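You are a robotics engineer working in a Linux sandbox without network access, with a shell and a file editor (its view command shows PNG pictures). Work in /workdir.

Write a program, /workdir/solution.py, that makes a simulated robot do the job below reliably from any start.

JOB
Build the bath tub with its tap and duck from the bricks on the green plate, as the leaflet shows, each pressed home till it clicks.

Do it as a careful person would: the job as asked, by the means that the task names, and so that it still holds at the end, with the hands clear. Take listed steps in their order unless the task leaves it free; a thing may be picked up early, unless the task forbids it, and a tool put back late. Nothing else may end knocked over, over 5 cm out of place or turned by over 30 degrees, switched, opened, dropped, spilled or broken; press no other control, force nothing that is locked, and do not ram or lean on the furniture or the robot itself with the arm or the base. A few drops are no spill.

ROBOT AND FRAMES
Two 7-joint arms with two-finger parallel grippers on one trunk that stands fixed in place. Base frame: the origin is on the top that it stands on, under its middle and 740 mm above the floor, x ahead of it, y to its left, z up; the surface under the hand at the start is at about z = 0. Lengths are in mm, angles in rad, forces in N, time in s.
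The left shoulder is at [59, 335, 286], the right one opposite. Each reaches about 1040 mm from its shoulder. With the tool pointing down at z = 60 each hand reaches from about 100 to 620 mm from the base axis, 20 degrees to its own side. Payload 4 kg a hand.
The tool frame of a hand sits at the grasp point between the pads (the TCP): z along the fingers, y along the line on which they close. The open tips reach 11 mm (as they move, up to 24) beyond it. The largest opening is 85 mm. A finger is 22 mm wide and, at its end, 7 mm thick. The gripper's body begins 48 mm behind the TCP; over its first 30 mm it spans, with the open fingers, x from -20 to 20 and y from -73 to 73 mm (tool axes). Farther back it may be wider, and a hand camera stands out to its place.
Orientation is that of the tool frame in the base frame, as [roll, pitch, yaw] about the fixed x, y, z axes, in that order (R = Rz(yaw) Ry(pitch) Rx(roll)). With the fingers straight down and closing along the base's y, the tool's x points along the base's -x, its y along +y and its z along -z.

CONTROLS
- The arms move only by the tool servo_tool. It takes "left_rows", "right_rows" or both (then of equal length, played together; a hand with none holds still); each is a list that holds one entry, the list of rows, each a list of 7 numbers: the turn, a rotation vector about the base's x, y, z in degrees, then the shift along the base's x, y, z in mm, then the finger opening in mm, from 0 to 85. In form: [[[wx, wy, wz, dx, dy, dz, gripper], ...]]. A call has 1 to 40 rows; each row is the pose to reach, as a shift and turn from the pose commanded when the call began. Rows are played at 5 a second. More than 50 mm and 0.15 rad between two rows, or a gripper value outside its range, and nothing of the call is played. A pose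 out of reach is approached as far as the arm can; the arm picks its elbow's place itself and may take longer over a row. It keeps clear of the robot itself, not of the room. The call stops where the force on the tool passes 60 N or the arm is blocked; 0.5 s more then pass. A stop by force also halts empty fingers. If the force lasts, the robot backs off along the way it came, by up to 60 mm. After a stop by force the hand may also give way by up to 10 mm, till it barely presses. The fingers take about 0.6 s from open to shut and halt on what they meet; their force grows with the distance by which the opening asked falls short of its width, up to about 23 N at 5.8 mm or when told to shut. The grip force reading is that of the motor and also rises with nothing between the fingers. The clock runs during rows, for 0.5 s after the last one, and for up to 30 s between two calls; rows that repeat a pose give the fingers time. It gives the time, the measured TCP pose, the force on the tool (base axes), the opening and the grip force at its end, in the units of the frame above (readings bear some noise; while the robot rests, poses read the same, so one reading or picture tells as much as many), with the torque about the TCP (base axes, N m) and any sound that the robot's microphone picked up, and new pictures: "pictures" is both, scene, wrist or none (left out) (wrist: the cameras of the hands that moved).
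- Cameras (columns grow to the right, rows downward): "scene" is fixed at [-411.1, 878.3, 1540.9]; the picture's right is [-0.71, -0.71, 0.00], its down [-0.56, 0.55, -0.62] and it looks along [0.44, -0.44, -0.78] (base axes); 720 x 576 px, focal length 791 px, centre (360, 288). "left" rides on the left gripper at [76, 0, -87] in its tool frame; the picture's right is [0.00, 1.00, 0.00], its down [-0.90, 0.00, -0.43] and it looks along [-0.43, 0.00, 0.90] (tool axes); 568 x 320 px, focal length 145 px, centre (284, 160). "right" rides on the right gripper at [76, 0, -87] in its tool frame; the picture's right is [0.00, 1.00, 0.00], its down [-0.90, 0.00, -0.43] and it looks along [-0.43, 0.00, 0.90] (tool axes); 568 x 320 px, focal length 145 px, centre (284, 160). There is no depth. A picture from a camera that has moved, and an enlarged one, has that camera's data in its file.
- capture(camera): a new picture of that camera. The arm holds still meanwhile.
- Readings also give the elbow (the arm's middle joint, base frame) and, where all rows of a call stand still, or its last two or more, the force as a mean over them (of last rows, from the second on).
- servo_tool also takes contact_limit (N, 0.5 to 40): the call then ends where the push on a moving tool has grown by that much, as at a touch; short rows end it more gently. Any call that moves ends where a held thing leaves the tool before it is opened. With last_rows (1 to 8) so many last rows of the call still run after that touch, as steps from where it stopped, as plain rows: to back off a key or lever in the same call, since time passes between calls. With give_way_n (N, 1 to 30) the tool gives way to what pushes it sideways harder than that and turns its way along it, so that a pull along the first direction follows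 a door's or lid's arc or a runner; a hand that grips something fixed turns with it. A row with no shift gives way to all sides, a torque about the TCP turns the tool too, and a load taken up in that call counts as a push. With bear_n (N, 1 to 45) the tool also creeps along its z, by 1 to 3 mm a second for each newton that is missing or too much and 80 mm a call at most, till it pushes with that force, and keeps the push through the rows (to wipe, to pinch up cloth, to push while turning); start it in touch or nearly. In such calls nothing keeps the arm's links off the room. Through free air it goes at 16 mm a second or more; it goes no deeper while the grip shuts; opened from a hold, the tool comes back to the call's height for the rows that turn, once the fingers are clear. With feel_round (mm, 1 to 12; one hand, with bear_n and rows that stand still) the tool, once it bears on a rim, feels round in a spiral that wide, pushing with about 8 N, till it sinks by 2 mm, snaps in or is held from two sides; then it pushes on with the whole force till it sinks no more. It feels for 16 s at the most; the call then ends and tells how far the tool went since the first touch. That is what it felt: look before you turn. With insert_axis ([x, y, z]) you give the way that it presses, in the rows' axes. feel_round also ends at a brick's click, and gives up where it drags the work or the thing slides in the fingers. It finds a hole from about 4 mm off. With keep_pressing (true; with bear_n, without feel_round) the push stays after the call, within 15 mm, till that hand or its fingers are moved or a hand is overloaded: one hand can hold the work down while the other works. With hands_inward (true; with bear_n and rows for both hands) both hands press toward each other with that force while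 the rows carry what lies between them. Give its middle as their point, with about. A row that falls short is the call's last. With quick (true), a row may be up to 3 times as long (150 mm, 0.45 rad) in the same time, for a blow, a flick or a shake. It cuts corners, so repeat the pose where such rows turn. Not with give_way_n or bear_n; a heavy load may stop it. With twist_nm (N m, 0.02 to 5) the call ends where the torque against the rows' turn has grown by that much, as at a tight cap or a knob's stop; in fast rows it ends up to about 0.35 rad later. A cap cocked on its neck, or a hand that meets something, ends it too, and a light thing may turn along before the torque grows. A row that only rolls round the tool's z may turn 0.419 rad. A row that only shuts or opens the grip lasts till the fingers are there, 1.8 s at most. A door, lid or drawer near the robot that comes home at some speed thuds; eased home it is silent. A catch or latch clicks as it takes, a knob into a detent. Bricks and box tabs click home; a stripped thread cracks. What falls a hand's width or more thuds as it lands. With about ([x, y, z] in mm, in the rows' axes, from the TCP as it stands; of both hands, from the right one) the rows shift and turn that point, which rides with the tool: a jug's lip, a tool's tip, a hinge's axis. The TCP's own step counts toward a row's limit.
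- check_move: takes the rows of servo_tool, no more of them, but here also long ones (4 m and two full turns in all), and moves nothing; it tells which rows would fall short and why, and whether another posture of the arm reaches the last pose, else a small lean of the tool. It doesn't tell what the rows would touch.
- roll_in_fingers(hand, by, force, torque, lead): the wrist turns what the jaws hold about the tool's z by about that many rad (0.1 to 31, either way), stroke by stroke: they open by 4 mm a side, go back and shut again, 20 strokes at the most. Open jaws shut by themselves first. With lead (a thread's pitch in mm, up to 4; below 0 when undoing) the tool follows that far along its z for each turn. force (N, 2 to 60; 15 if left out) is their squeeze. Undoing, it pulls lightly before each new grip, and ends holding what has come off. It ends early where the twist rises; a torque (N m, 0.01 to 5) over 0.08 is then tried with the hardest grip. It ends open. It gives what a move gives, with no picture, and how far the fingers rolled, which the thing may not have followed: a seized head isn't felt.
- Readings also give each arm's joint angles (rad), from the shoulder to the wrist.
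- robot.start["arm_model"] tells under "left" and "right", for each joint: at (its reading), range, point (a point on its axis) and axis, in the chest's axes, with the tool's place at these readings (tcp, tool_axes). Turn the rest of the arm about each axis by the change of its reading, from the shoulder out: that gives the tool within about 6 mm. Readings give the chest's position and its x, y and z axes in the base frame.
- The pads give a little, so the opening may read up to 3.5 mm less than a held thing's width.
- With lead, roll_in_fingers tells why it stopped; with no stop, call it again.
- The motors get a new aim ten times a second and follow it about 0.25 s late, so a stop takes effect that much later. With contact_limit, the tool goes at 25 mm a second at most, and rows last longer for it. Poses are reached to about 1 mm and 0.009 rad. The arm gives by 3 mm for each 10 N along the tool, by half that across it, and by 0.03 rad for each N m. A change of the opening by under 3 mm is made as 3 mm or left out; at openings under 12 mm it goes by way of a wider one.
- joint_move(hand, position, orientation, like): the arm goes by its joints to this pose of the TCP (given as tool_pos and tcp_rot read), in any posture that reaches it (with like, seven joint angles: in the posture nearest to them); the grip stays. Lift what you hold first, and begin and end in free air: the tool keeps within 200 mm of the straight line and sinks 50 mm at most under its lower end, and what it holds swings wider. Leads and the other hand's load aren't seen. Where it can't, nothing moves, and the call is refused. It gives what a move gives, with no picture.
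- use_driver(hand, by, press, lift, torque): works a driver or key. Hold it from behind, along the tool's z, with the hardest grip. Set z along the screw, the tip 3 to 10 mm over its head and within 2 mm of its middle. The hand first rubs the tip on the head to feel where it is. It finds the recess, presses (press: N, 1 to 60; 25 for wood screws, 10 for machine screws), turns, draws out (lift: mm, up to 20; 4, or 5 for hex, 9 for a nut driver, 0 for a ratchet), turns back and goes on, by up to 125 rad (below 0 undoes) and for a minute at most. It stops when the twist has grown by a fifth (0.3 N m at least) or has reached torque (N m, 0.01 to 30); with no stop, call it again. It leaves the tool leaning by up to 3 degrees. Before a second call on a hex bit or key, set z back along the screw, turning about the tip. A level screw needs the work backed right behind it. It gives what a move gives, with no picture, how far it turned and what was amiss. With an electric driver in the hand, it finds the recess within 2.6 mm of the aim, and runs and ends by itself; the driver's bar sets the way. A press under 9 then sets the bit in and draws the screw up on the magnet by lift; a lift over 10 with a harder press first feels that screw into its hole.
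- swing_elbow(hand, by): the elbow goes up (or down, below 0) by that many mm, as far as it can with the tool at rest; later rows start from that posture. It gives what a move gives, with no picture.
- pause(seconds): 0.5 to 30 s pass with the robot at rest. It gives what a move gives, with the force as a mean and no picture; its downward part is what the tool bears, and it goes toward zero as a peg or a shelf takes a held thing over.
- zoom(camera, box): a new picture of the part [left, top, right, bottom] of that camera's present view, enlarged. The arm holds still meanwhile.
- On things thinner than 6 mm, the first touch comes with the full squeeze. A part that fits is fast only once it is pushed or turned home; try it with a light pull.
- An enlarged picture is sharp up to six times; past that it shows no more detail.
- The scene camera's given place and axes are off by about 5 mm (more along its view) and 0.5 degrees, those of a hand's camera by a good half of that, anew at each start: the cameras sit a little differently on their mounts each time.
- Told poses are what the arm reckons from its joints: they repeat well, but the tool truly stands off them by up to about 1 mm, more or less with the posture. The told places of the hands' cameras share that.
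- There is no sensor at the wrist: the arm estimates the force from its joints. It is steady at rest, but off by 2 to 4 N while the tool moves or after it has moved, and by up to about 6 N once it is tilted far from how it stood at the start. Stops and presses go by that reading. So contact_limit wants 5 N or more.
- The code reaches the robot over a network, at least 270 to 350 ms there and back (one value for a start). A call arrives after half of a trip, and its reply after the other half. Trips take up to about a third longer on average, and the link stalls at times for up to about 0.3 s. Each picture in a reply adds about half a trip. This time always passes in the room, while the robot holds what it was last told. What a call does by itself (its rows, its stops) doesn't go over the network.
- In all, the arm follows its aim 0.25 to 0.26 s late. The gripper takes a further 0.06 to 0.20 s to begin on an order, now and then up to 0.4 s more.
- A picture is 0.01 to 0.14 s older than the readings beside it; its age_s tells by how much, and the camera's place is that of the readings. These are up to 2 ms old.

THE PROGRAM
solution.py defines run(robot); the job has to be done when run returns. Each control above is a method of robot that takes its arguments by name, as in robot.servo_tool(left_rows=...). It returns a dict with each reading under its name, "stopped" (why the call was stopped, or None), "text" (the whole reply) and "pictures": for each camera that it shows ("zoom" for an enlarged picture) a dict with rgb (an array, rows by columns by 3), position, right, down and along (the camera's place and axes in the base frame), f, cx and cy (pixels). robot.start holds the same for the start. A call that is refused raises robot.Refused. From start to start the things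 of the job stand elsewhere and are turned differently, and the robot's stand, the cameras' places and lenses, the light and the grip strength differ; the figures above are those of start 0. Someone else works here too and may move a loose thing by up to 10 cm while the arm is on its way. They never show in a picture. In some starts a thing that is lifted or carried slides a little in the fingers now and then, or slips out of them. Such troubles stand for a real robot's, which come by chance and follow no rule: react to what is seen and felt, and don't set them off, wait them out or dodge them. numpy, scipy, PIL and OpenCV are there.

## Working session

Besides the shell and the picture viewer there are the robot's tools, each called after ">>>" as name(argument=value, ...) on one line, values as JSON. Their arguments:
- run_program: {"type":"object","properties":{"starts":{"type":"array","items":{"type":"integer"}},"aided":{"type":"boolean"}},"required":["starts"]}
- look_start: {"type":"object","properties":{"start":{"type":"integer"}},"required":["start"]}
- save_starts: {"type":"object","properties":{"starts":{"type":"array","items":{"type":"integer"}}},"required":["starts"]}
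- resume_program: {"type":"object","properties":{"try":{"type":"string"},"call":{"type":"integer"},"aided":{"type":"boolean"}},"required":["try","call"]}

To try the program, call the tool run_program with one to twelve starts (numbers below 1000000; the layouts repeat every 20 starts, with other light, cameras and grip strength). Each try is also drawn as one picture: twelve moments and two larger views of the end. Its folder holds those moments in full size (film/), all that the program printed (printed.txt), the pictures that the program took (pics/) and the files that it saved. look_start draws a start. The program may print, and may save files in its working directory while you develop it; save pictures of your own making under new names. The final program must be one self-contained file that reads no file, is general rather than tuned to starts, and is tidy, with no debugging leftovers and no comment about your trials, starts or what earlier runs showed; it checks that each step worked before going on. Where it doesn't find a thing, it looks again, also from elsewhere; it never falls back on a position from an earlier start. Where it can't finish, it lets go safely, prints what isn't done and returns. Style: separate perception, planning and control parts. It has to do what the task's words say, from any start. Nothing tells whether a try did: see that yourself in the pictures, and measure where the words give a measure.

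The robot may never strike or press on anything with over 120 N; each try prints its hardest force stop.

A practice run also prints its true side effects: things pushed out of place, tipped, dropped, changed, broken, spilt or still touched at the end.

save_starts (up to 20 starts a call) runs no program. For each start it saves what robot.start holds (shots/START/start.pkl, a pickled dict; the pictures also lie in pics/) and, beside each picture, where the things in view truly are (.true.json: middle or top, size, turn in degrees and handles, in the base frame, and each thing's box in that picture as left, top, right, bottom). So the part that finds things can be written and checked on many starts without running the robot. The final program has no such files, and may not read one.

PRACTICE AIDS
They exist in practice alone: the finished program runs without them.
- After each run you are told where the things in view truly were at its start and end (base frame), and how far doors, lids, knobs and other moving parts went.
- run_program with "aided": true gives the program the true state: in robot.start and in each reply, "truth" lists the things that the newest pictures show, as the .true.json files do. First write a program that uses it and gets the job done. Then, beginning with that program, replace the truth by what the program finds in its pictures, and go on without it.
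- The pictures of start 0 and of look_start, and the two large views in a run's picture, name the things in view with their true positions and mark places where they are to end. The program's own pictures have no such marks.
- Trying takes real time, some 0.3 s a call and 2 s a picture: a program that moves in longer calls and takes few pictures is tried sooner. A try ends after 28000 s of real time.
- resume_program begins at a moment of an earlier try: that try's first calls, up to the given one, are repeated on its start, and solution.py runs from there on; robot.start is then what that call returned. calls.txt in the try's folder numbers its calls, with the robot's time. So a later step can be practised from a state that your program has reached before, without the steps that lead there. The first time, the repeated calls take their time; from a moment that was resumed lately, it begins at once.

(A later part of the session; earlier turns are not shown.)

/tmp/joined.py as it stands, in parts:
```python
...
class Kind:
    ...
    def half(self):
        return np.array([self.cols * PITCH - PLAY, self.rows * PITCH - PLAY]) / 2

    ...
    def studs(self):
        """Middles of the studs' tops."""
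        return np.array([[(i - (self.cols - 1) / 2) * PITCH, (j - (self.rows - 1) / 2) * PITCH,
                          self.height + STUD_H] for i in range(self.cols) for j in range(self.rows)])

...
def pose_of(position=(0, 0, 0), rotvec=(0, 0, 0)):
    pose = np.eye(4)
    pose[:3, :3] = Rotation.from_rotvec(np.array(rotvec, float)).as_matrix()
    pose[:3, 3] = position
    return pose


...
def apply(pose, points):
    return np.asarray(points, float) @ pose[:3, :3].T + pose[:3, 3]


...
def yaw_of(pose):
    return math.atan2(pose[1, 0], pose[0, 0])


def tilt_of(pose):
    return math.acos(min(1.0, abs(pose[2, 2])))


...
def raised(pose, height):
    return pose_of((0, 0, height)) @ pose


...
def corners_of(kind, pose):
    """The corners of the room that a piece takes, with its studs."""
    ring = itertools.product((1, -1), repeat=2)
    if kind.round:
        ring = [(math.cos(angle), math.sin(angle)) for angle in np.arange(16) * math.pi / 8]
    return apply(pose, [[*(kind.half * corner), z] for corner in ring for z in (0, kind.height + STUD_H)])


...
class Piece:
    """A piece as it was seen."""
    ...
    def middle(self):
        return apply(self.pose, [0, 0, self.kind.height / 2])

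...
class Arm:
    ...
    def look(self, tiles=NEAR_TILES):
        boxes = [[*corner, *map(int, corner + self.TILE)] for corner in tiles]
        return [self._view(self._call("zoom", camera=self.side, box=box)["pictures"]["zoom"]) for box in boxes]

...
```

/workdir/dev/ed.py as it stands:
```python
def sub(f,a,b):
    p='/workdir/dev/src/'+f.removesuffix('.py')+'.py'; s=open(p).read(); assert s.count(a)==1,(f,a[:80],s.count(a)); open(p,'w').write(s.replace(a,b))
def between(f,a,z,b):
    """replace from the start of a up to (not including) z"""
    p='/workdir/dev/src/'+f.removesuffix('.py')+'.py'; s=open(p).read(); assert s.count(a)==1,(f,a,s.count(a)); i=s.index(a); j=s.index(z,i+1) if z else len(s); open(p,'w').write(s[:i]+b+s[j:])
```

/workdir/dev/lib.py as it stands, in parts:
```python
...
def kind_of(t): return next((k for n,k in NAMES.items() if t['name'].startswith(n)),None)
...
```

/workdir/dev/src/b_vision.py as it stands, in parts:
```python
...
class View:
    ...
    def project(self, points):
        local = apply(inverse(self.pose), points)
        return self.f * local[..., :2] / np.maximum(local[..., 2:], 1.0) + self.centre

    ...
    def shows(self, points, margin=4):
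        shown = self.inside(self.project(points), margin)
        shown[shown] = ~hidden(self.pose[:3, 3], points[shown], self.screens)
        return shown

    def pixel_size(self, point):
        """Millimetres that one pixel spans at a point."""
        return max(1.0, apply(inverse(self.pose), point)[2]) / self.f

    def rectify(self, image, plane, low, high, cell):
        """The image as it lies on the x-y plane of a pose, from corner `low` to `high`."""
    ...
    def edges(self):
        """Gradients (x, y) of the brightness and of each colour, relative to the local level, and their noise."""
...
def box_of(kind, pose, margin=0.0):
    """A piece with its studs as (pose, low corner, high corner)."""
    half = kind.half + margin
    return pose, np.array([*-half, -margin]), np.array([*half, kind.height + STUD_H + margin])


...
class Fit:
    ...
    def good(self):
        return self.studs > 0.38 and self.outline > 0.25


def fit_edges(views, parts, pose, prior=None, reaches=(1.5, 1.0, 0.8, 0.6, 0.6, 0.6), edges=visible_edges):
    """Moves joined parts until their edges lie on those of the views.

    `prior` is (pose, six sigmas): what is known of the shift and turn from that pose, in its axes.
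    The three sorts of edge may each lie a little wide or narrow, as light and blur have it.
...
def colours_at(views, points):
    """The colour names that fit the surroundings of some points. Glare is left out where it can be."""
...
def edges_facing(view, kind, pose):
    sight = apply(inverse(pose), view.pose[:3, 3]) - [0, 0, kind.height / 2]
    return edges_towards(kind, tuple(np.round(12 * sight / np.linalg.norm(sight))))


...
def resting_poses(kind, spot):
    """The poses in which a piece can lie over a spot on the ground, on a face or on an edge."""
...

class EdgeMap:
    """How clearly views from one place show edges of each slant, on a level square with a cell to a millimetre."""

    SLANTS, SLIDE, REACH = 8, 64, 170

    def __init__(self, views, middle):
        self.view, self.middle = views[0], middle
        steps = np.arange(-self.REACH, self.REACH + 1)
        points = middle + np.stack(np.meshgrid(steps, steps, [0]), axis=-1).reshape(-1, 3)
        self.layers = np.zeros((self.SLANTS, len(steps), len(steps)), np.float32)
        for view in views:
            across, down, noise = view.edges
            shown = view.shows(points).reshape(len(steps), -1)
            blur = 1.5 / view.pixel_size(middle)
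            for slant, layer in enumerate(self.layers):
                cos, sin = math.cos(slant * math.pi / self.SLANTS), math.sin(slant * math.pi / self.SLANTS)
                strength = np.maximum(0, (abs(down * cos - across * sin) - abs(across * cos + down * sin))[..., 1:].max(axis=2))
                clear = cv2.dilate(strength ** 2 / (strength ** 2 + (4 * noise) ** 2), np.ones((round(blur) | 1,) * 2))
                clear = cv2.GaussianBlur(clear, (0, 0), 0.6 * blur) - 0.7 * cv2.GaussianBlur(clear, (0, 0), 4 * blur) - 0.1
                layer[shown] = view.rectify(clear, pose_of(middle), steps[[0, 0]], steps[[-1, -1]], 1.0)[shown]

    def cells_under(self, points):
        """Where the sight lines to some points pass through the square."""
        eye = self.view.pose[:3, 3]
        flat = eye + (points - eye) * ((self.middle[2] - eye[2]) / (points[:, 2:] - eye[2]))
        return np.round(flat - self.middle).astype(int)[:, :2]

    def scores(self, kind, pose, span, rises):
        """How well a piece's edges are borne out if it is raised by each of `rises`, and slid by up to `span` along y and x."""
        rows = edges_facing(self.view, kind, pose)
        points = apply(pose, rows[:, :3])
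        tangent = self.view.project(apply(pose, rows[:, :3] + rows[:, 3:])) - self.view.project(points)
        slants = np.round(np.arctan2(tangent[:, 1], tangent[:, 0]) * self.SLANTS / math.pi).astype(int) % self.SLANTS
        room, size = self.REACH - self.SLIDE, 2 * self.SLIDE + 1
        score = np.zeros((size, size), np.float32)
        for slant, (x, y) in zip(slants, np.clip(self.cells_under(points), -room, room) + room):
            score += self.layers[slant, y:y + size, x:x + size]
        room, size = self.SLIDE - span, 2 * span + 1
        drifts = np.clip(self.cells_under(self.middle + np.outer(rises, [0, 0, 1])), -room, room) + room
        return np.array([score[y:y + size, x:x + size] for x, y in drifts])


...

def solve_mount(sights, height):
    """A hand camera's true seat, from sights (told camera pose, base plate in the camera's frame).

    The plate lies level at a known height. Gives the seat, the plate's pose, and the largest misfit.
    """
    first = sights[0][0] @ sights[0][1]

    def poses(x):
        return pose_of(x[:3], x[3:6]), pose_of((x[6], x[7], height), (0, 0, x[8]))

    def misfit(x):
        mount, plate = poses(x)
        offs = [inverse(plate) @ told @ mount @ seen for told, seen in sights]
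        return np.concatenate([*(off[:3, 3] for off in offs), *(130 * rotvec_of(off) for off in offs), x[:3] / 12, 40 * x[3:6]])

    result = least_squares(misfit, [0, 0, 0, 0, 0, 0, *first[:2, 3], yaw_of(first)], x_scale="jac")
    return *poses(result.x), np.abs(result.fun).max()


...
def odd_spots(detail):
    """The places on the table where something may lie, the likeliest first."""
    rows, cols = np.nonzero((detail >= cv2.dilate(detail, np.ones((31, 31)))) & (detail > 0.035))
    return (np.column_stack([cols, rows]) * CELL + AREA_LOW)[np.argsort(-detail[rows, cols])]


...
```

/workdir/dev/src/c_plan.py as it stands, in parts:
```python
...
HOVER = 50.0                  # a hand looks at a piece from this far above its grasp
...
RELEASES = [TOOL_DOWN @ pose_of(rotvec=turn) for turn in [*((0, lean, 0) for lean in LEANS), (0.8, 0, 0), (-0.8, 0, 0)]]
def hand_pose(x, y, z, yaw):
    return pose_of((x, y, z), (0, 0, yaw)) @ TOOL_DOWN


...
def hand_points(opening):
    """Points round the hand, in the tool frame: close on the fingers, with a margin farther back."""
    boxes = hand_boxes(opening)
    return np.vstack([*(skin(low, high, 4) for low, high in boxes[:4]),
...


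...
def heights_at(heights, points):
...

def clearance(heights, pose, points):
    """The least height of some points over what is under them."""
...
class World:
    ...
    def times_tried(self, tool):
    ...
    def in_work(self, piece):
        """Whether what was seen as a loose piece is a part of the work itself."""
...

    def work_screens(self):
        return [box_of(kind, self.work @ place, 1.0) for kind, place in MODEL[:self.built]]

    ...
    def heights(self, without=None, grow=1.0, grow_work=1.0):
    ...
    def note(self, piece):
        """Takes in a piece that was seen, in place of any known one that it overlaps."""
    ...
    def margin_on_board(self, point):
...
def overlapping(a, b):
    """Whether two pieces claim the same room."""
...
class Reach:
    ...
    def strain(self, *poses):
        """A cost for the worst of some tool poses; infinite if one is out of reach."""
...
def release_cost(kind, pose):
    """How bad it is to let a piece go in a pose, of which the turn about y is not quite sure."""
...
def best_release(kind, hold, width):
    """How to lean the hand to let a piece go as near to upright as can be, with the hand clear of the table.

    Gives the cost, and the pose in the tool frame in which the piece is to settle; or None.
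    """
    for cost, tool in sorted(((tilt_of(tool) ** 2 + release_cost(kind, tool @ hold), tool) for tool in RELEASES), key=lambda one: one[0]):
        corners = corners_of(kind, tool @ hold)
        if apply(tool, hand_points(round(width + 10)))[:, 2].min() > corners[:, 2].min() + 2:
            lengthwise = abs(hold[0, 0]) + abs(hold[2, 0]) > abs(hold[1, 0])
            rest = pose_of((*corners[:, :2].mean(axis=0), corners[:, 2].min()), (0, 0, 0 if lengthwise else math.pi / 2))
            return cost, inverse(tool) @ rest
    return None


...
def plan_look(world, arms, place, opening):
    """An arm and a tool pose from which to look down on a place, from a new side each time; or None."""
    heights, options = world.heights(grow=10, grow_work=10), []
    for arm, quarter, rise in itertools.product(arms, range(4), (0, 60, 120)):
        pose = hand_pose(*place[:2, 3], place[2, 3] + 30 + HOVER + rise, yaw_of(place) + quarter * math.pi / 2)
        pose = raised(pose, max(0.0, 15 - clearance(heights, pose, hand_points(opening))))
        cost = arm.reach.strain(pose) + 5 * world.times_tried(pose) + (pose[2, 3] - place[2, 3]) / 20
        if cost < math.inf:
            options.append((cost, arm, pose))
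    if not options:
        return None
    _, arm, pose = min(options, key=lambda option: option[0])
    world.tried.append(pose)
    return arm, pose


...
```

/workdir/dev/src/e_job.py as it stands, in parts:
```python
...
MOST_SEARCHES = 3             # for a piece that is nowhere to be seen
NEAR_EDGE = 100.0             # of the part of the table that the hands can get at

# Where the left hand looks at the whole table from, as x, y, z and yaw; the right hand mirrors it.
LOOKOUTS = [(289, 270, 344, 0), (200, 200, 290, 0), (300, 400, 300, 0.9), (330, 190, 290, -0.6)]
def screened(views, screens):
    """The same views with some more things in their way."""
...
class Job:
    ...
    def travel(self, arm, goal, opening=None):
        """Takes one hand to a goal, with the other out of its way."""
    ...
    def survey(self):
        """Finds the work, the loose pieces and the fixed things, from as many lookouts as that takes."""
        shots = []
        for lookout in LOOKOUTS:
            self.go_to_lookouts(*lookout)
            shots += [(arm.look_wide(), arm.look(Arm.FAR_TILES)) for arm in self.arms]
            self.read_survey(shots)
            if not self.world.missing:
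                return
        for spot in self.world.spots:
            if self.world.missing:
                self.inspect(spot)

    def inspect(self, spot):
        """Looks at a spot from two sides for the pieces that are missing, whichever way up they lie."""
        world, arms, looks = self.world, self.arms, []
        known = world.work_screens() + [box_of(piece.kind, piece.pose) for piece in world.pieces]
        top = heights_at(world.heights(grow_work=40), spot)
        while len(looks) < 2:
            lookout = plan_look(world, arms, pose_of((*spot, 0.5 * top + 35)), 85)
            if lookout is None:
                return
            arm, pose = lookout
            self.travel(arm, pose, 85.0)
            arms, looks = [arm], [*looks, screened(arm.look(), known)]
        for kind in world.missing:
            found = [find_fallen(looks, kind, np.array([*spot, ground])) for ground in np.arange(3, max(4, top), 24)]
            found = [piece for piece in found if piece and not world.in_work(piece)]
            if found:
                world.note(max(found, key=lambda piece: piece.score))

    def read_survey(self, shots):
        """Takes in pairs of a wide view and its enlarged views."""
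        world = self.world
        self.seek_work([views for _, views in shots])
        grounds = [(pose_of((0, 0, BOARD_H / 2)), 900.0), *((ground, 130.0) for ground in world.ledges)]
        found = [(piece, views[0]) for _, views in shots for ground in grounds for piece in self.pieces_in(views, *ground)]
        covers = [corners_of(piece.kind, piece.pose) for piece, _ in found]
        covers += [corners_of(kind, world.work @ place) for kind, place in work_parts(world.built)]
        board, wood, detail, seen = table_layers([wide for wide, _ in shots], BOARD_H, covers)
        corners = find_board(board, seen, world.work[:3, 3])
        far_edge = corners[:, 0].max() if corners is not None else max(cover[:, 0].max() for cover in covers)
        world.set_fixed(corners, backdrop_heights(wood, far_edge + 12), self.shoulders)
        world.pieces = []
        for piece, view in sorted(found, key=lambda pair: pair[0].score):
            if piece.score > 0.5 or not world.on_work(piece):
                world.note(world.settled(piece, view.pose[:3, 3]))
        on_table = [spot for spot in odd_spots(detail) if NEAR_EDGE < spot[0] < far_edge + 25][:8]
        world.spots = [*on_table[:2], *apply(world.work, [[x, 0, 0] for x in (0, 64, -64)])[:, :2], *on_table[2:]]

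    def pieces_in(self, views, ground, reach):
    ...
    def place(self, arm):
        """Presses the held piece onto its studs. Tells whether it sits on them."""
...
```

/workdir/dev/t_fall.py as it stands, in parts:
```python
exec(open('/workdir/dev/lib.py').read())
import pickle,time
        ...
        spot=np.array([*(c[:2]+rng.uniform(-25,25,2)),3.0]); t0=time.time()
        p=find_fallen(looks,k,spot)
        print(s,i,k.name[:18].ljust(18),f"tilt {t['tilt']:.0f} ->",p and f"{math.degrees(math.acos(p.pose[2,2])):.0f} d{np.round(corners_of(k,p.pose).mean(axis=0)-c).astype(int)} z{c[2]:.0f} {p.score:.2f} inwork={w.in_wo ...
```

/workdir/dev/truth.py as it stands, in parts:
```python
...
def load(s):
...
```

```bash
cd /workdir; cp -r dev/src dev/src_v4pre; cat dev/ed.py; cat > /tmp/e5.py <<'EOF'
import sys; sys.path.insert(0,'/workdir/dev'); from ed import *
V,P,J='b_vision.py','c_plan.py','e_job.py'
between(V,'class EdgeMap:','def solve_mount(','''class EdgeMap:
    """How clearly views from one place show edges of each slant, on a level square with a cell to a millimetre.

    It serves to try out a piece at all places up to `span` from the square's middle.
    """

    SLANTS, DRIFT, ROOM = 8, 20, 106

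    def __init__(self, views, middle, span):
        self.view, self.middle, self.span = views[0], middle, span
        reach = span + self.DRIFT + self.ROOM
        steps = np.arange(-reach, reach + 1)
        points = middle + np.stack(np.meshgrid(steps, steps, [0]), axis=-1).reshape(-1, 3)
        self.layers = np.zeros((self.SLANTS, len(steps), len(steps)), np.float32)
        for view in views:
            shown = view.shows(points).reshape(len(steps), -1)
            for slant, layer in enumerate(self.layers):
                clear = slanted_edges(view, slant * math.pi / self.SLANTS, 1.5 / view.pixel_size(middle))
                layer[shown] = view.rectify(clear, pose_of(middle), steps[[0, 0]], steps[[-1, -1]], 1.0)[shown]

    def cells_under(self, points, room):
        """Where the sight lines to some points pass through the square, counted from `room` before its middle."""
        eye = self.view.pose[:3, 3]
        flat = eye + (points - eye) * ((self.middle[2] - eye[2]) / (points[:, 2:] - eye[2]))
        return np.clip(np.round(flat - self.middle).astype(int)[:, :2], -room, room) + room

    def scores(self, kind, pose, rises):
        """How well a piece's edges are borne out if it is raised by each of `rises`, and slid along y and x."""
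        rows = edges_facing(self.view, kind, pose)
        points = apply(pose, rows[:, :3])
        tangent = self.view.project(apply(pose, rows[:, :3] + rows[:, 3:])) - self.view.project(points)
        slants = np.round(np.arctan2(tangent[:, 1], tangent[:, 0]) * self.SLANTS / math.pi).astype(int) % self.SLANTS
        size = 2 * (self.span + self.DRIFT) + 1
        score = np.zeros((size, size), np.float32)
        for slant, (x, y) in zip(slants, self.cells_under(points, self.ROOM)):
            score += self.layers[slant, y:y + size, x:x + size]
        size = 2 * self.span + 1
        drifts = self.cells_under(self.middle + np.outer(rises, [0, 0, 1]), self.DRIFT)
        return np.array([score[y:y + size, x:x + size] for x, y in drifts])


def fit_fallen(looks, kind, spot):
    """The best fit of a piece that lies any way up near a spot on the ground, in looks from different sides; or None."""
    span, rises = round(max(44, kind.half[0] + 12)), np.arange(-4, 22, 2)
    maps = [EdgeMap(views, spot + [0, 0, 15], span) for views in looks]
    guesses = []
    for pose in resting_poses(kind, spot):
        scores = sum(edge_map.scores(kind, pose, rises) for edge_map in maps)
        level, y, x = np.unravel_index(scores.argmax(), scores.shape)
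        guesses.append((scores.max(), pose_of((x - span, y - span, rises[level])) @ pose))
    guesses.sort(key=lambda guess: -guess[0])
    views = [view for look in looks for view in look]
    core = np.array([[x / 2, 0, kind.height / 2] for x in np.unique(kind.studs[:, 0])])
    likely = (pose for _, pose in guesses if kind.colour in colours_at(views, apply(pose, core)))
    fits = [fit_edges(views, [(kind, np.eye(4))], pose, None, (3, 2.5, 2, 1.5, 1.2, 1, 0.8, 0.8, 0.8), fallen_edges)
            for pose in itertools.islice(likely, 16)]
    return max(fits, key=lambda fit: fit.evidence, default=None)


def find_fallen(looks, kinds, spots):
    """The pieces that may lie near some spots, first the one that explains the most edges."""
    fits = [(kind, fit) for kind, spot in itertools.product(kinds, spots) if (fit := fit_fallen(looks, kind, spot))]
    fits.sort(key=lambda pair: -pair[1].evidence)
    return [Piece(kind, fit.pose, fit.outline) for kind, fit in fits if fit.outline > 0.44 and fit.samples > 150]


''')
sub(V,'''class EdgeMap:
''','''def slanted_edges(view, slant, blur):
    """How much more clearly than its surroundings each pixel of a view lies on an edge of some slant."""
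    across, down, noise = view.edges
    cos, sin = math.cos(slant), math.sin(slant)
    strength = np.maximum(0, (abs(down * cos - across * sin) - abs(across * cos + down * sin))[..., 1:].max(axis=2))
    clear = cv2.dilate(strength ** 2 / (strength ** 2 + (4 * noise) ** 2), np.ones((round(blur) | 1,) * 2))
    return cv2.GaussianBlur(clear, (0, 0), 0.6 * blur) - 0.7 * cv2.GaussianBlur(clear, (0, 0), 4 * blur) - 0.1


class EdgeMap:
''')
sub(V,'''        return self.studs > 0.38 and self.outline > 0.25
''','''        return self.studs > 0.38 and self.outline > 0.25

    @property
    def evidence(self):
        """How many more outline samples are borne out than chance would have it."""
        return (self.outline - 0.25) * self.samples
''')
between(J,'''        for spot in self.world.spots:''','''    def read_survey(''','''        for spot in self.world.spots:
            piece = self.world.missing and self.inspect(spot)
            if piece and math.dist(piece.middle[:2], spot) > 30:
                piece = self.inspect(piece.middle[:2])
            if piece:
                self.world.note(piece)

    def inspect(self, spot):
        """Looks at a spot from two sides. Gives the missing piece that lies there, whichever way up; or None."""
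        world, arms, looks = self.world, self.arms, []
        known = world.work_screens() + [box_of(piece.kind, piece.pose, 2.0) for piece in world.pieces]
        top = heights_at(world.heights(grow_work=40), spot)
        while len(looks) < 2:
            lookout = plan_look(world, arms, pose_of((*spot, 0.5 * top + 35)), 85)
            if lookout is None:
                return None
            arm, pose = lookout
            self.travel(arm, pose, 85.0)
            arms, looks = [arm], [*looks, screened(arm.look(), known)]
        grounds = [np.array([*spot, height]) for height in np.arange(3, max(4, top), 24)]
        return next(filter(world.has_room_for, find_fallen(looks, world.missing, grounds)), None)

''')
sub(J,'''        on_table = [spot for spot in odd_spots(detail) if NEAR_EDGE < spot[0] < far_edge + 25][:8]
''','''        on_table = [spot for spot in odd_spots(detail)
                    if NEAR_EDGE < spot[0] < far_edge + 25 and world.margin_on_board(spot) > -STRAY][:8]
''')
sub(J,'''NEAR_EDGE = 100.0             # of the part of the table that the hands can get at
''','''NEAR_EDGE = 100.0             # of the part of the table that the hands can get at
STRAY = 200.0                 # a fallen piece is sought up to this far from the board
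''')
sub(P,'''    def work_screens(self):''','''    def has_room_for(self, piece):
        """Whether a piece can be where it seems to lie."""
        return (corners_of(piece.kind, piece.pose)[:, 2].min() > -8 and not self.in_work(piece)
                and not any(overlapping(piece, other) for other in self.pieces))

    def work_screens(self):''')
sub(P,'''    for arm, quarter, rise in itertools.product(arms, range(4), (0, 60, 120)):
        pose = hand_pose(*place[:2, 3], place[2, 3] + 30 + HOVER + rise, yaw_of(place) + quarter * math.pi / 2)
        pose = raised(pose, max(0.0, 15 - clearance(heights, pose, hand_points(opening))))
        cost = arm.reach.strain(pose) + 5 * world.times_tried(pose) + (pose[2, 3] - place[2, 3]) / 20
''','''    for arm, quarter, rise, aside in itertools.product(arms, range(4), (0, 60, 120), (0, 60)):
        away = place[:2, 3] - arm.reach.shoulder[:2]
        spot = place[:2, 3] + aside * away / np.linalg.norm(away)
        pose = hand_pose(*spot, place[2, 3] + 30 + HOVER + rise, yaw_of(place) + quarter * math.pi / 2)
        pose = raised(pose, max(0.0, 15 - clearance(heights, pose, hand_points(opening))))
        cost = arm.reach.strain(pose) + 5 * world.times_tried(pose) + (pose[2, 3] - place[2, 3]) / 20 + aside / 3
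''')
sub(P,'''    for cost, tool in sorted(((tilt_of(tool) ** 2 + release_cost(kind, tool @ hold), tool) for tool in RELEASES), key=lambda one: one[0]):
''','''    options = [(tilt_of(tool) ** 2 + 2 * abs(tool[2, 1]) + release_cost(kind, tool @ hold), tool) for tool in RELEASES]
    for cost, tool in sorted(options, key=lambda option: option[0]):
''')
EOF
python /tmp/e5.py; sed -i 's/^_wrap(globals(), "find_fallen".*/_wrap(globals(), "find_fallen", after=lambda ps, looks, kinds, spots: [_log("  FALLEN", p.kind.name, np.round(p.middle, 1), "up", p.pose[2, :3], f"{p.score:.2f}", "room", _S["job"].world.has_room_for(p)) for p in ps])/' dev/debug.py
sed -i 's/p=find_fallen(looks,k,spot)/p=next(iter(find_fallen(looks,[k],[spot])),None)/' dev/t_fall.py
export OMP_NUM_THREADS=1; (python dev/t_fall.py pos 103 105 108 110 113 > /tmp/pos.txt 2>&1 &) ; python dev/t_fall.py neg 103 105 108 110 113 > /tmp/neg.txt 2>&1; sleep 20; cat /tmp/pos.txt | cut -c1-100; grep -vc None /tmp/neg.txt
```

```text
def sub(f,a,b):
    p='/workdir/dev/src/'+f.removesuffix('.py')+'.py'; s=open(p).read(); assert s.count(a)==1,(f,a[:80],s.count(a)); open(p,'w').write(s.replace(a,b))
def between(f,a,z,b):
    """replace from the start of a up to (not including) z"""
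    p='/workdir/dev/src/'+f.removesuffix('.py')+'.py'; s=open(p).read(); assert s.count(a)==1,(f,a,s.count(a)); i=s.index(a); j=s.index(z,i+1) if z else len(s); open(p,'w').write(s[:i]+b+s[j:])
103 0 pink round brick   tilt 90 -> 91 d[-1 -1 -1] z22 0.63 inwork=False 4.6s
103 1 white 2x8 brick    tilt 90 -> 90 d[-1 -1  0] z22 0.61 inwork=False 27.5s
103 2 white 2x2 brick    tilt 165 -> 165 d[-1  0  0] z20 0.59 inwork=False 2.3s
103 3 white 2x4 brick    tilt 180 -> 180 d[-1 -1  0] z18 0.65 inwork=False 6.9s
103 4 light blue 2x4 pla tilt 180 -> 178 d[ 0 -1  0] z5 0.61 inwork=False 6.6s
103 5 light blue 2x4 pla tilt 180 -> 178 d[-1 -1  0] z11 0.62 inwork=False 5.7s
103 6 grey round brick   tilt 180 -> 179 d[-1 -1 -1] z18 0.57 inwork=False 4.7s
103 7 grey 2x3 plate     tilt 177 -> 177 d[0 0 1] z12 0.57 inwork=False 4.6s
103 8 yellow 2x3 brick   tilt 180 -> 176 d[1 0 0] z18 0.63 inwork=False 5.2s
103 9 orange 2x3 plate   tilt 180 -> 179 d[0 1 0] z22 0.64 inwork=False 4.7s
103 10 yellow 2x2 brick   tilt 180 -> 178 d[ 0 -1  0] z12 0.65 inwork=False 2.3s
105 1 white 2x8 brick    tilt 171 -> 171 d[ 0  0 -1] z26 0.63 inwork=False 28.8s
105 2 white 2x4 brick    tilt 180 -> 180 d[ 0 -1  0] z18 0.54 inwork=False 6.7s
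105 3 white 2x2 brick    tilt 90 -> 90 d[1 0 0] z22 0.48 inwork=False 2.3s
105 4 white 2x4 brick    tilt 90 -> 90 d[-1  0 -1] z22 0.61 inwork=False 6.3s
105 5 light blue 2x4 pla tilt 180 -> 179 d[-1 -1  0] z11 0.60 inwork=False 6.5s
105 6 grey 2x3 plate     tilt 180 -> 179 d[-1  0  0] z11 0.54 inwork=False 4.5s
105 7 yellow 2x3 brick   tilt 90 -> None 4.8s
105 8 orange 2x3 plate   tilt 156 -> None 4.8s
105 9 yellow 2x2 brick   tilt 144 -> 142 d[ 0  0 -1] z23 0.61 inwork=False 2.2s
108 0 white 2x4 brick    tilt 90 -> 90 d[ 2  0 -1] z22 0.53 inwork=False 6.4s
108 1 white 2x2 brick    tilt 90 -> 90 d[1 0 0] z16 0.72 inwork=False 2.2s
108 2 white 2x4 brick    tilt 90 -> 90 d[1 0 0] z22 0.64 inwork=False 5.8s
108 3 light blue 2x4 pla tilt 173 -> 175 d[ 1  0 -1] z9 0.64 inwork=False 6.3s
108 4 light blue 2x4 pla tilt 162 -> 162 d[1 0 0] z20 0.67 inwork=False 5.8s
108 5 grey round brick   tilt 180 -> 178 d[ 1  0 -1] z18 0.57 inwork=False 4.9s
108 6 grey 2x3 plate     tilt 180 -> 178 d[1 0 1] z11 0.64 inwork=False 4.7s
108 7 yellow 2x3 brick   tilt 180 -> 180 d[1 0 0] z18 0.63 inwork=False 5.0s
108 8 orange 2x3 plate   tilt 163 -> 162 d[1 0 0] z18 0.60 inwork=False 4.5s
108 9 yellow 2x2 brick   tilt 90 -> 89 d[ 2  0 -1] z16 0.60 inwork=False 2.3s
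110 0 white 2x2 brick    tilt 90 -> 90 d[0 0 0] z22 0.73 inwork=False 2.3s
110 1 white 2x4 brick    tilt 90 -> 90 d[ 0 -1 -1] z22 0.63 inwork=False 6.5s
110 2 light blue 2x4 pla tilt 165 -> 165 d[ 0 -1  0] z15 0.60 inwork=False 6.3s
110 3 light blue 2x4 pla tilt 180 -> 180 d[0 0 0] z11 0.66 inwork=False 5.7s
110 4 grey round brick   tilt 90 -> 90 d[ 0  0 -1] z16 0.52 inwork=False 4.7s
2
```

```bash
cd /workdir; sleep 30; tail -8 /tmp/pos.txt | cut -c1-100; grep -v None /tmp/neg.txt; grep -c None /tmp/neg.txt; cp -r dev/src /tmp/src_now; rm -rf /tmp/old; mkdir /tmp/old; sed -e "s#/workdir/dev/src/#/workdir/dev/src_v4pre/#" dev/lib.py > /tmp/old/lib.py; sed -e "s#/workdir/dev/lib.py#/tmp/old/lib.py#" -e 's/p=next(iter(find_fallen(looks,\[k\],\[spot\])),None)/p=find_fallen(looks,k,spot)/' dev/t_fall.py > /tmp/old/t_fall.py; OMP_NUM_THREADS=1 python /tmp/old/t_fall.py pos 103 105 | tail -9
```

```text
110 4 grey round brick   tilt 90 -> 90 d[ 0  0 -1] z16 0.52 inwork=False 4.7s
110 5 grey round brick   tilt 180 -> 179 d[ 0  0 -1] z18 0.56 inwork=False 4.6s
110 6 grey 2x3 plate     tilt 180 -> 179 d[-1  0  0] z11 0.63 inwork=False 4.9s
110 7 yellow 2x3 brick   tilt 180 -> 179 d[0 1 0] z28 0.67 inwork=False 5.2s
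113 0 white 2x4 brick    tilt 180 -> 180 d[ 0  0 -1] z18 0.68 inwork=False 6.9s
113 1 white 2x2 brick    tilt 176 -> 176 d[0 0 1] z19 0.57 inwork=False 2.8s
113 2 light blue 2x4 pla tilt 128 -> 127 d[0 0 1] z36 0.65 inwork=False 6.9s
113 5 yellow 2x2 brick   tilt 180 -> 180 d[ 0 -1  0] z18 0.54 inwork=False 2.3s
105 9 white 2x4 brick    tilt 144 -> 177 d[-27   6  -5] z23 0.50 inwork=False 6.4s
108 3 light blue 2x4 pla tilt 173 -> 169 d[-58  13  -1] z9 0.56 inwork=False 5.9s
40
105 1 white 2x8 brick    tilt 171 -> 171 d[ 0  0 -1] z26 0.63 inwork=False 17.9s
105 2 white 2x4 brick    tilt 180 -> 180 d[ 0 -1  0] z18 0.54 inwork=False 7.2s
105 3 white 2x2 brick    tilt 90 -> 90 d[1 0 0] z22 0.48 inwork=False 2.4s
105 4 white 2x4 brick    tilt 90 -> 90 d[-1  0 -1] z22 0.61 inwork=False 6.3s
105 5 light blue 2x4 pla tilt 180 -> 179 d[-1 -1  0] z11 0.60 inwork=False 6.7s
105 6 grey 2x3 plate     tilt 180 -> 179 d[-1  0  0] z11 0.54 inwork=False 4.6s
105 7 yellow 2x3 brick   tilt 90 -> None 4.9s
105 8 orange 2x3 plate   tilt 156 -> 158 d[ 1  0 -1] z23 0.44 inwork=False 5.1s
105 9 yellow 2x2 brick   tilt 144 -> 142 d[ 0  0 -1] z23 0.61 inwork=False 2.4s
```

```bash
cd /workdir; cat > /tmp/q.py <<'EOF'
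exec(open('/workdir/dev/lib.py').read())
import pickle
for s,i,off in ((105,9,[-27,6]),(108,3,[-58,13])):
    d=pickle.load(open(f'/workdir/runs/020_start{s}/data.pkl','rb')); t=d['near'][i][0]; c=np.array(t['centre'],float)
    print(s,t['name'],c,[(u['name'][:24],np.round(np.array(u['centre'])-c),u['tilt']) for u in d['truth'] if kind_of(u) and math.dist(u['centre'],c)<130])
EOF
python /tmp/q.py
```

```text
105 yellow two-by-two brick [394.  81.  23.] [('pink round brick', array([-69., -75.,  -5.]), 0), ('white two-by-eight brick', array([  8., 104.,   3.]), 171), ('white two-by-four brick', array([ 13., -39.,  -5.]), 180), ('grey round brick', array([-100.,  -66.,   -5.]), 0), ('orange two-by-three buil', array([-40.,  -9.,   0.]), 156), ('yellow two-by-two brick', array([0., 0., 0.]), 144)]
108 light blue two-by-four building plate [ 214. -364.    9.] [('light blue two-by-four b', array([0., 0., 0.]), 173)]
```

```bash
cd /workdir; awk 'length>124{print FILENAME":"FNR": "length": "$0}' dev/src/*.py | sed 's#dev/src/##'; python -m pyflakes --version 2>&1 | head -1; cat dev/src/*.py > /tmp/j.py; python - <<'EOF'
import ast,re,collections
src=open('/tmp/j.py').read(); t=ast.parse(src)
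names=collections.Counter(re.findall(r'[A-Za-z_]\w*',src))
for n in ast.walk(t):
    if isinstance(n,(ast.FunctionDef,ast.ClassDef)) and names[n.name]<2: print('unused def',n.name)
    if isinstance(n,ast.Name) and isinstance(n.ctx,ast.Store) and names[n.id]<2: print('unused name',n.id)
    if isinstance(n,ast.Attribute) and isinstance(n.ctx,ast.Store) and names[n.attr]<2: print('unused attr',n.attr)
for f in ast.walk(t):
    if isinstance(f,ast.FunctionDef):
        st={n.id for n in ast.walk(f) if isinstance(n,ast.Name) and isinstance(n.ctx,ast.Store)}|{a.arg for a in f.args.args}
        ld={n.id for n in ast.walk(f) if isinstance(n,ast.Name) and isinstance(n.ctx,ast.Load)}
        if st-ld-{'_','self'}: print(f.name,st-ld-{'_','self'})
EOF
```

```text
b_vision.py:451: 127:     return fit.pose if fit.studs > 0.5 and fit.outline > 0.35 and better_stud_offset(views, built, fit, 0.04) is None else None
b_vision.py:463: 130:         fit = max([fit, *(fit_edges(views, parts, pose, None, reaches) for pose in poses)], key=lambda one: one.studs + one.score)
b_vision.py:637: 128:         return np.concatenate([*(off[:3, 3] for off in offs), *(130 * rotvec_of(off) for off in offs), x[:3] / 12, 40 * x[3:6]])
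b_vision.py:670: 128:     points = np.column_stack([cols.ravel() * CELL + AREA_LOW[0], rows.ravel() * CELL + AREA_LOW[1], np.full(cols.size, height)])
b_vision.py:692: 128:     xx, yy, xy = (cv2.GaussianBlur((a * b).sum(axis=2), (0, 0), 6) for a, b in ((across, across), (down, down), (across, down)))
b_vision.py:704: 126:     count, labels = cv2.connectedComponents(cv2.morphologyEx((board > 0.5).astype(np.uint8), cv2.MORPH_OPEN, np.ones((5, 5))))
c_plan.py:89: 126:         top = np.minimum(top, lid[2] - (np.column_stack([cols, rows]) * CELL + AREA_LOW - lid[:2]) @ pose[:2, 2] / pose[2, 2])
c_plan.py:257: 127:         slope = math.atan2(height, radius) - math.acos((self.fore ** 2 + span ** 2 - self.upper ** 2) / (2 * self.fore * span))
c_plan.py:260: 125:         return math.atan2(hand[1, 2], hand[0, 2]), math.acos(np.clip(hand[2, 2], -1, 1)), math.atan2(-hand[2, 1], hand[2, 0])
c_plan.py:264: 130:         return [float(self.swing_sense * self.wrist(pose)[1]), 0.0, 0.0, 1.85, 0.0, 1.4, float(self.roll_sense * self.roll(pose))]
c_plan.py:302: 137:         pose[:3, 3] = reach.shoulder + [radius * math.cos(bearing), radius * math.sin(bearing), height] + reach.hand_length * pose[:3, 2]
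c_plan.py:314: 127:     """Stops on a hand's way that keep it from turning close to the other arm's shoulder, and from going far while it leans."""
c_plan.py:321: 125:         elif tilt_of(end) > 0.5 and (distance > 60 or angle > 0.5) and arm.reach.strain(upright(end) @ TOOL_DOWN) < math.inf:
c_plan.py:337: 129:     return rows + [poses[-2]] * (1 + bool(gap_between(poses[-2], poses[-1])[0] > 5)) + straight(poses[-2], poses[-1], step * 0.5)
c_plan.py:439: 125:     """Ways to take a fallen piece, in the form of ways_to_hold. The hand leans one way to take it, and back to let it go."""
c_plan.py:504: 132:                   and any(math.dist(other.middle, piece.middle) < other.kind.half[0] + piece.kind.half[0] + 35 for piece in wanted)]
c_plan.py:544: 125:             if (np.any(heights_at(heights, apply(pose, under)) != level) or arm.reach.strain(tool, raised(tool, HOVER)) > 1.5
e_job.py:165: 126:         """Looks at the bare base plate from above. Gives the told camera pose, and the plate's pose in the camera's frame."""
e_job.py:210: 128:         if self.unchecked or any(not piece.fallen and within(piece.pose, world.target, 15, math.inf) for piece in world.wanted):
python3.13: No module named pyflakes
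unused def run
```

```bash
cd /workdir; awk 'length>120 && length<=124{print FILENAME":"FNR": "$0}' dev/src/*.py | sed 's#dev/src/##'
```

```text
b_vision.py:408:     best = max((fit.pose @ pose_of((i * PITCH, j * PITCH, 0)) for i, j in ((1, 0), (-1, 0), (0, 1), (0, -1))), key=worth)
b_vision.py:600:     """The best fit of a piece that lies any way up near a spot on the ground, in looks from different sides; or None."""
b_vision.py:653:     hull = cv2.convexHull(np.round(cells_of(np.asarray(points)[:, None, :2] + ring).reshape(-1, 2) * 8).astype(np.int32))
c_plan.py:238:         far, near = (math.sqrt(upper ** 2 + fore ** 2 + 2 * upper * fore * math.cos(bend)) for bend in model["range"][3])
c_plan.py:263:         """Joint angles near to those with which the arm stands in one upright plane, its hand high and pointing down."""
c_plan.py:277:             if abs(swivel) > self.MOST_SWIVEL or abs(spin) > self.MOST_SPIN or not self.LEAST_BEND < bend < self.most_bend:
c_plan.py:330:     """Evenly spaced poses along a path, one to a row. Its first and last legs are kept, with a halt at their corners."""
c_plan.py:433:             rest = pose_of((*corners[:, :2].mean(axis=0), corners[:, 2].min()), (0, 0, 0 if lengthwise else math.pi / 2))
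e_job.py:134:         found = [(piece, views[0]) for _, views in shots for ground in grounds for piece in self.pieces_in(views, *ground)]
e_job.py:321:         """Measures the held piece and the work in the same pictures. Gives how far it is above and aside of its place."""
e_job.py:357:         """Whether the held piece has to be let go where it is and pressed from above. If not, it is left free of the studs.
e_job.py:382:                 arm.press(GRIP_PUSH, lambda sink, push: self.clicks > clicks or sink > READY or (push > 14 and sink < 0.9))
```

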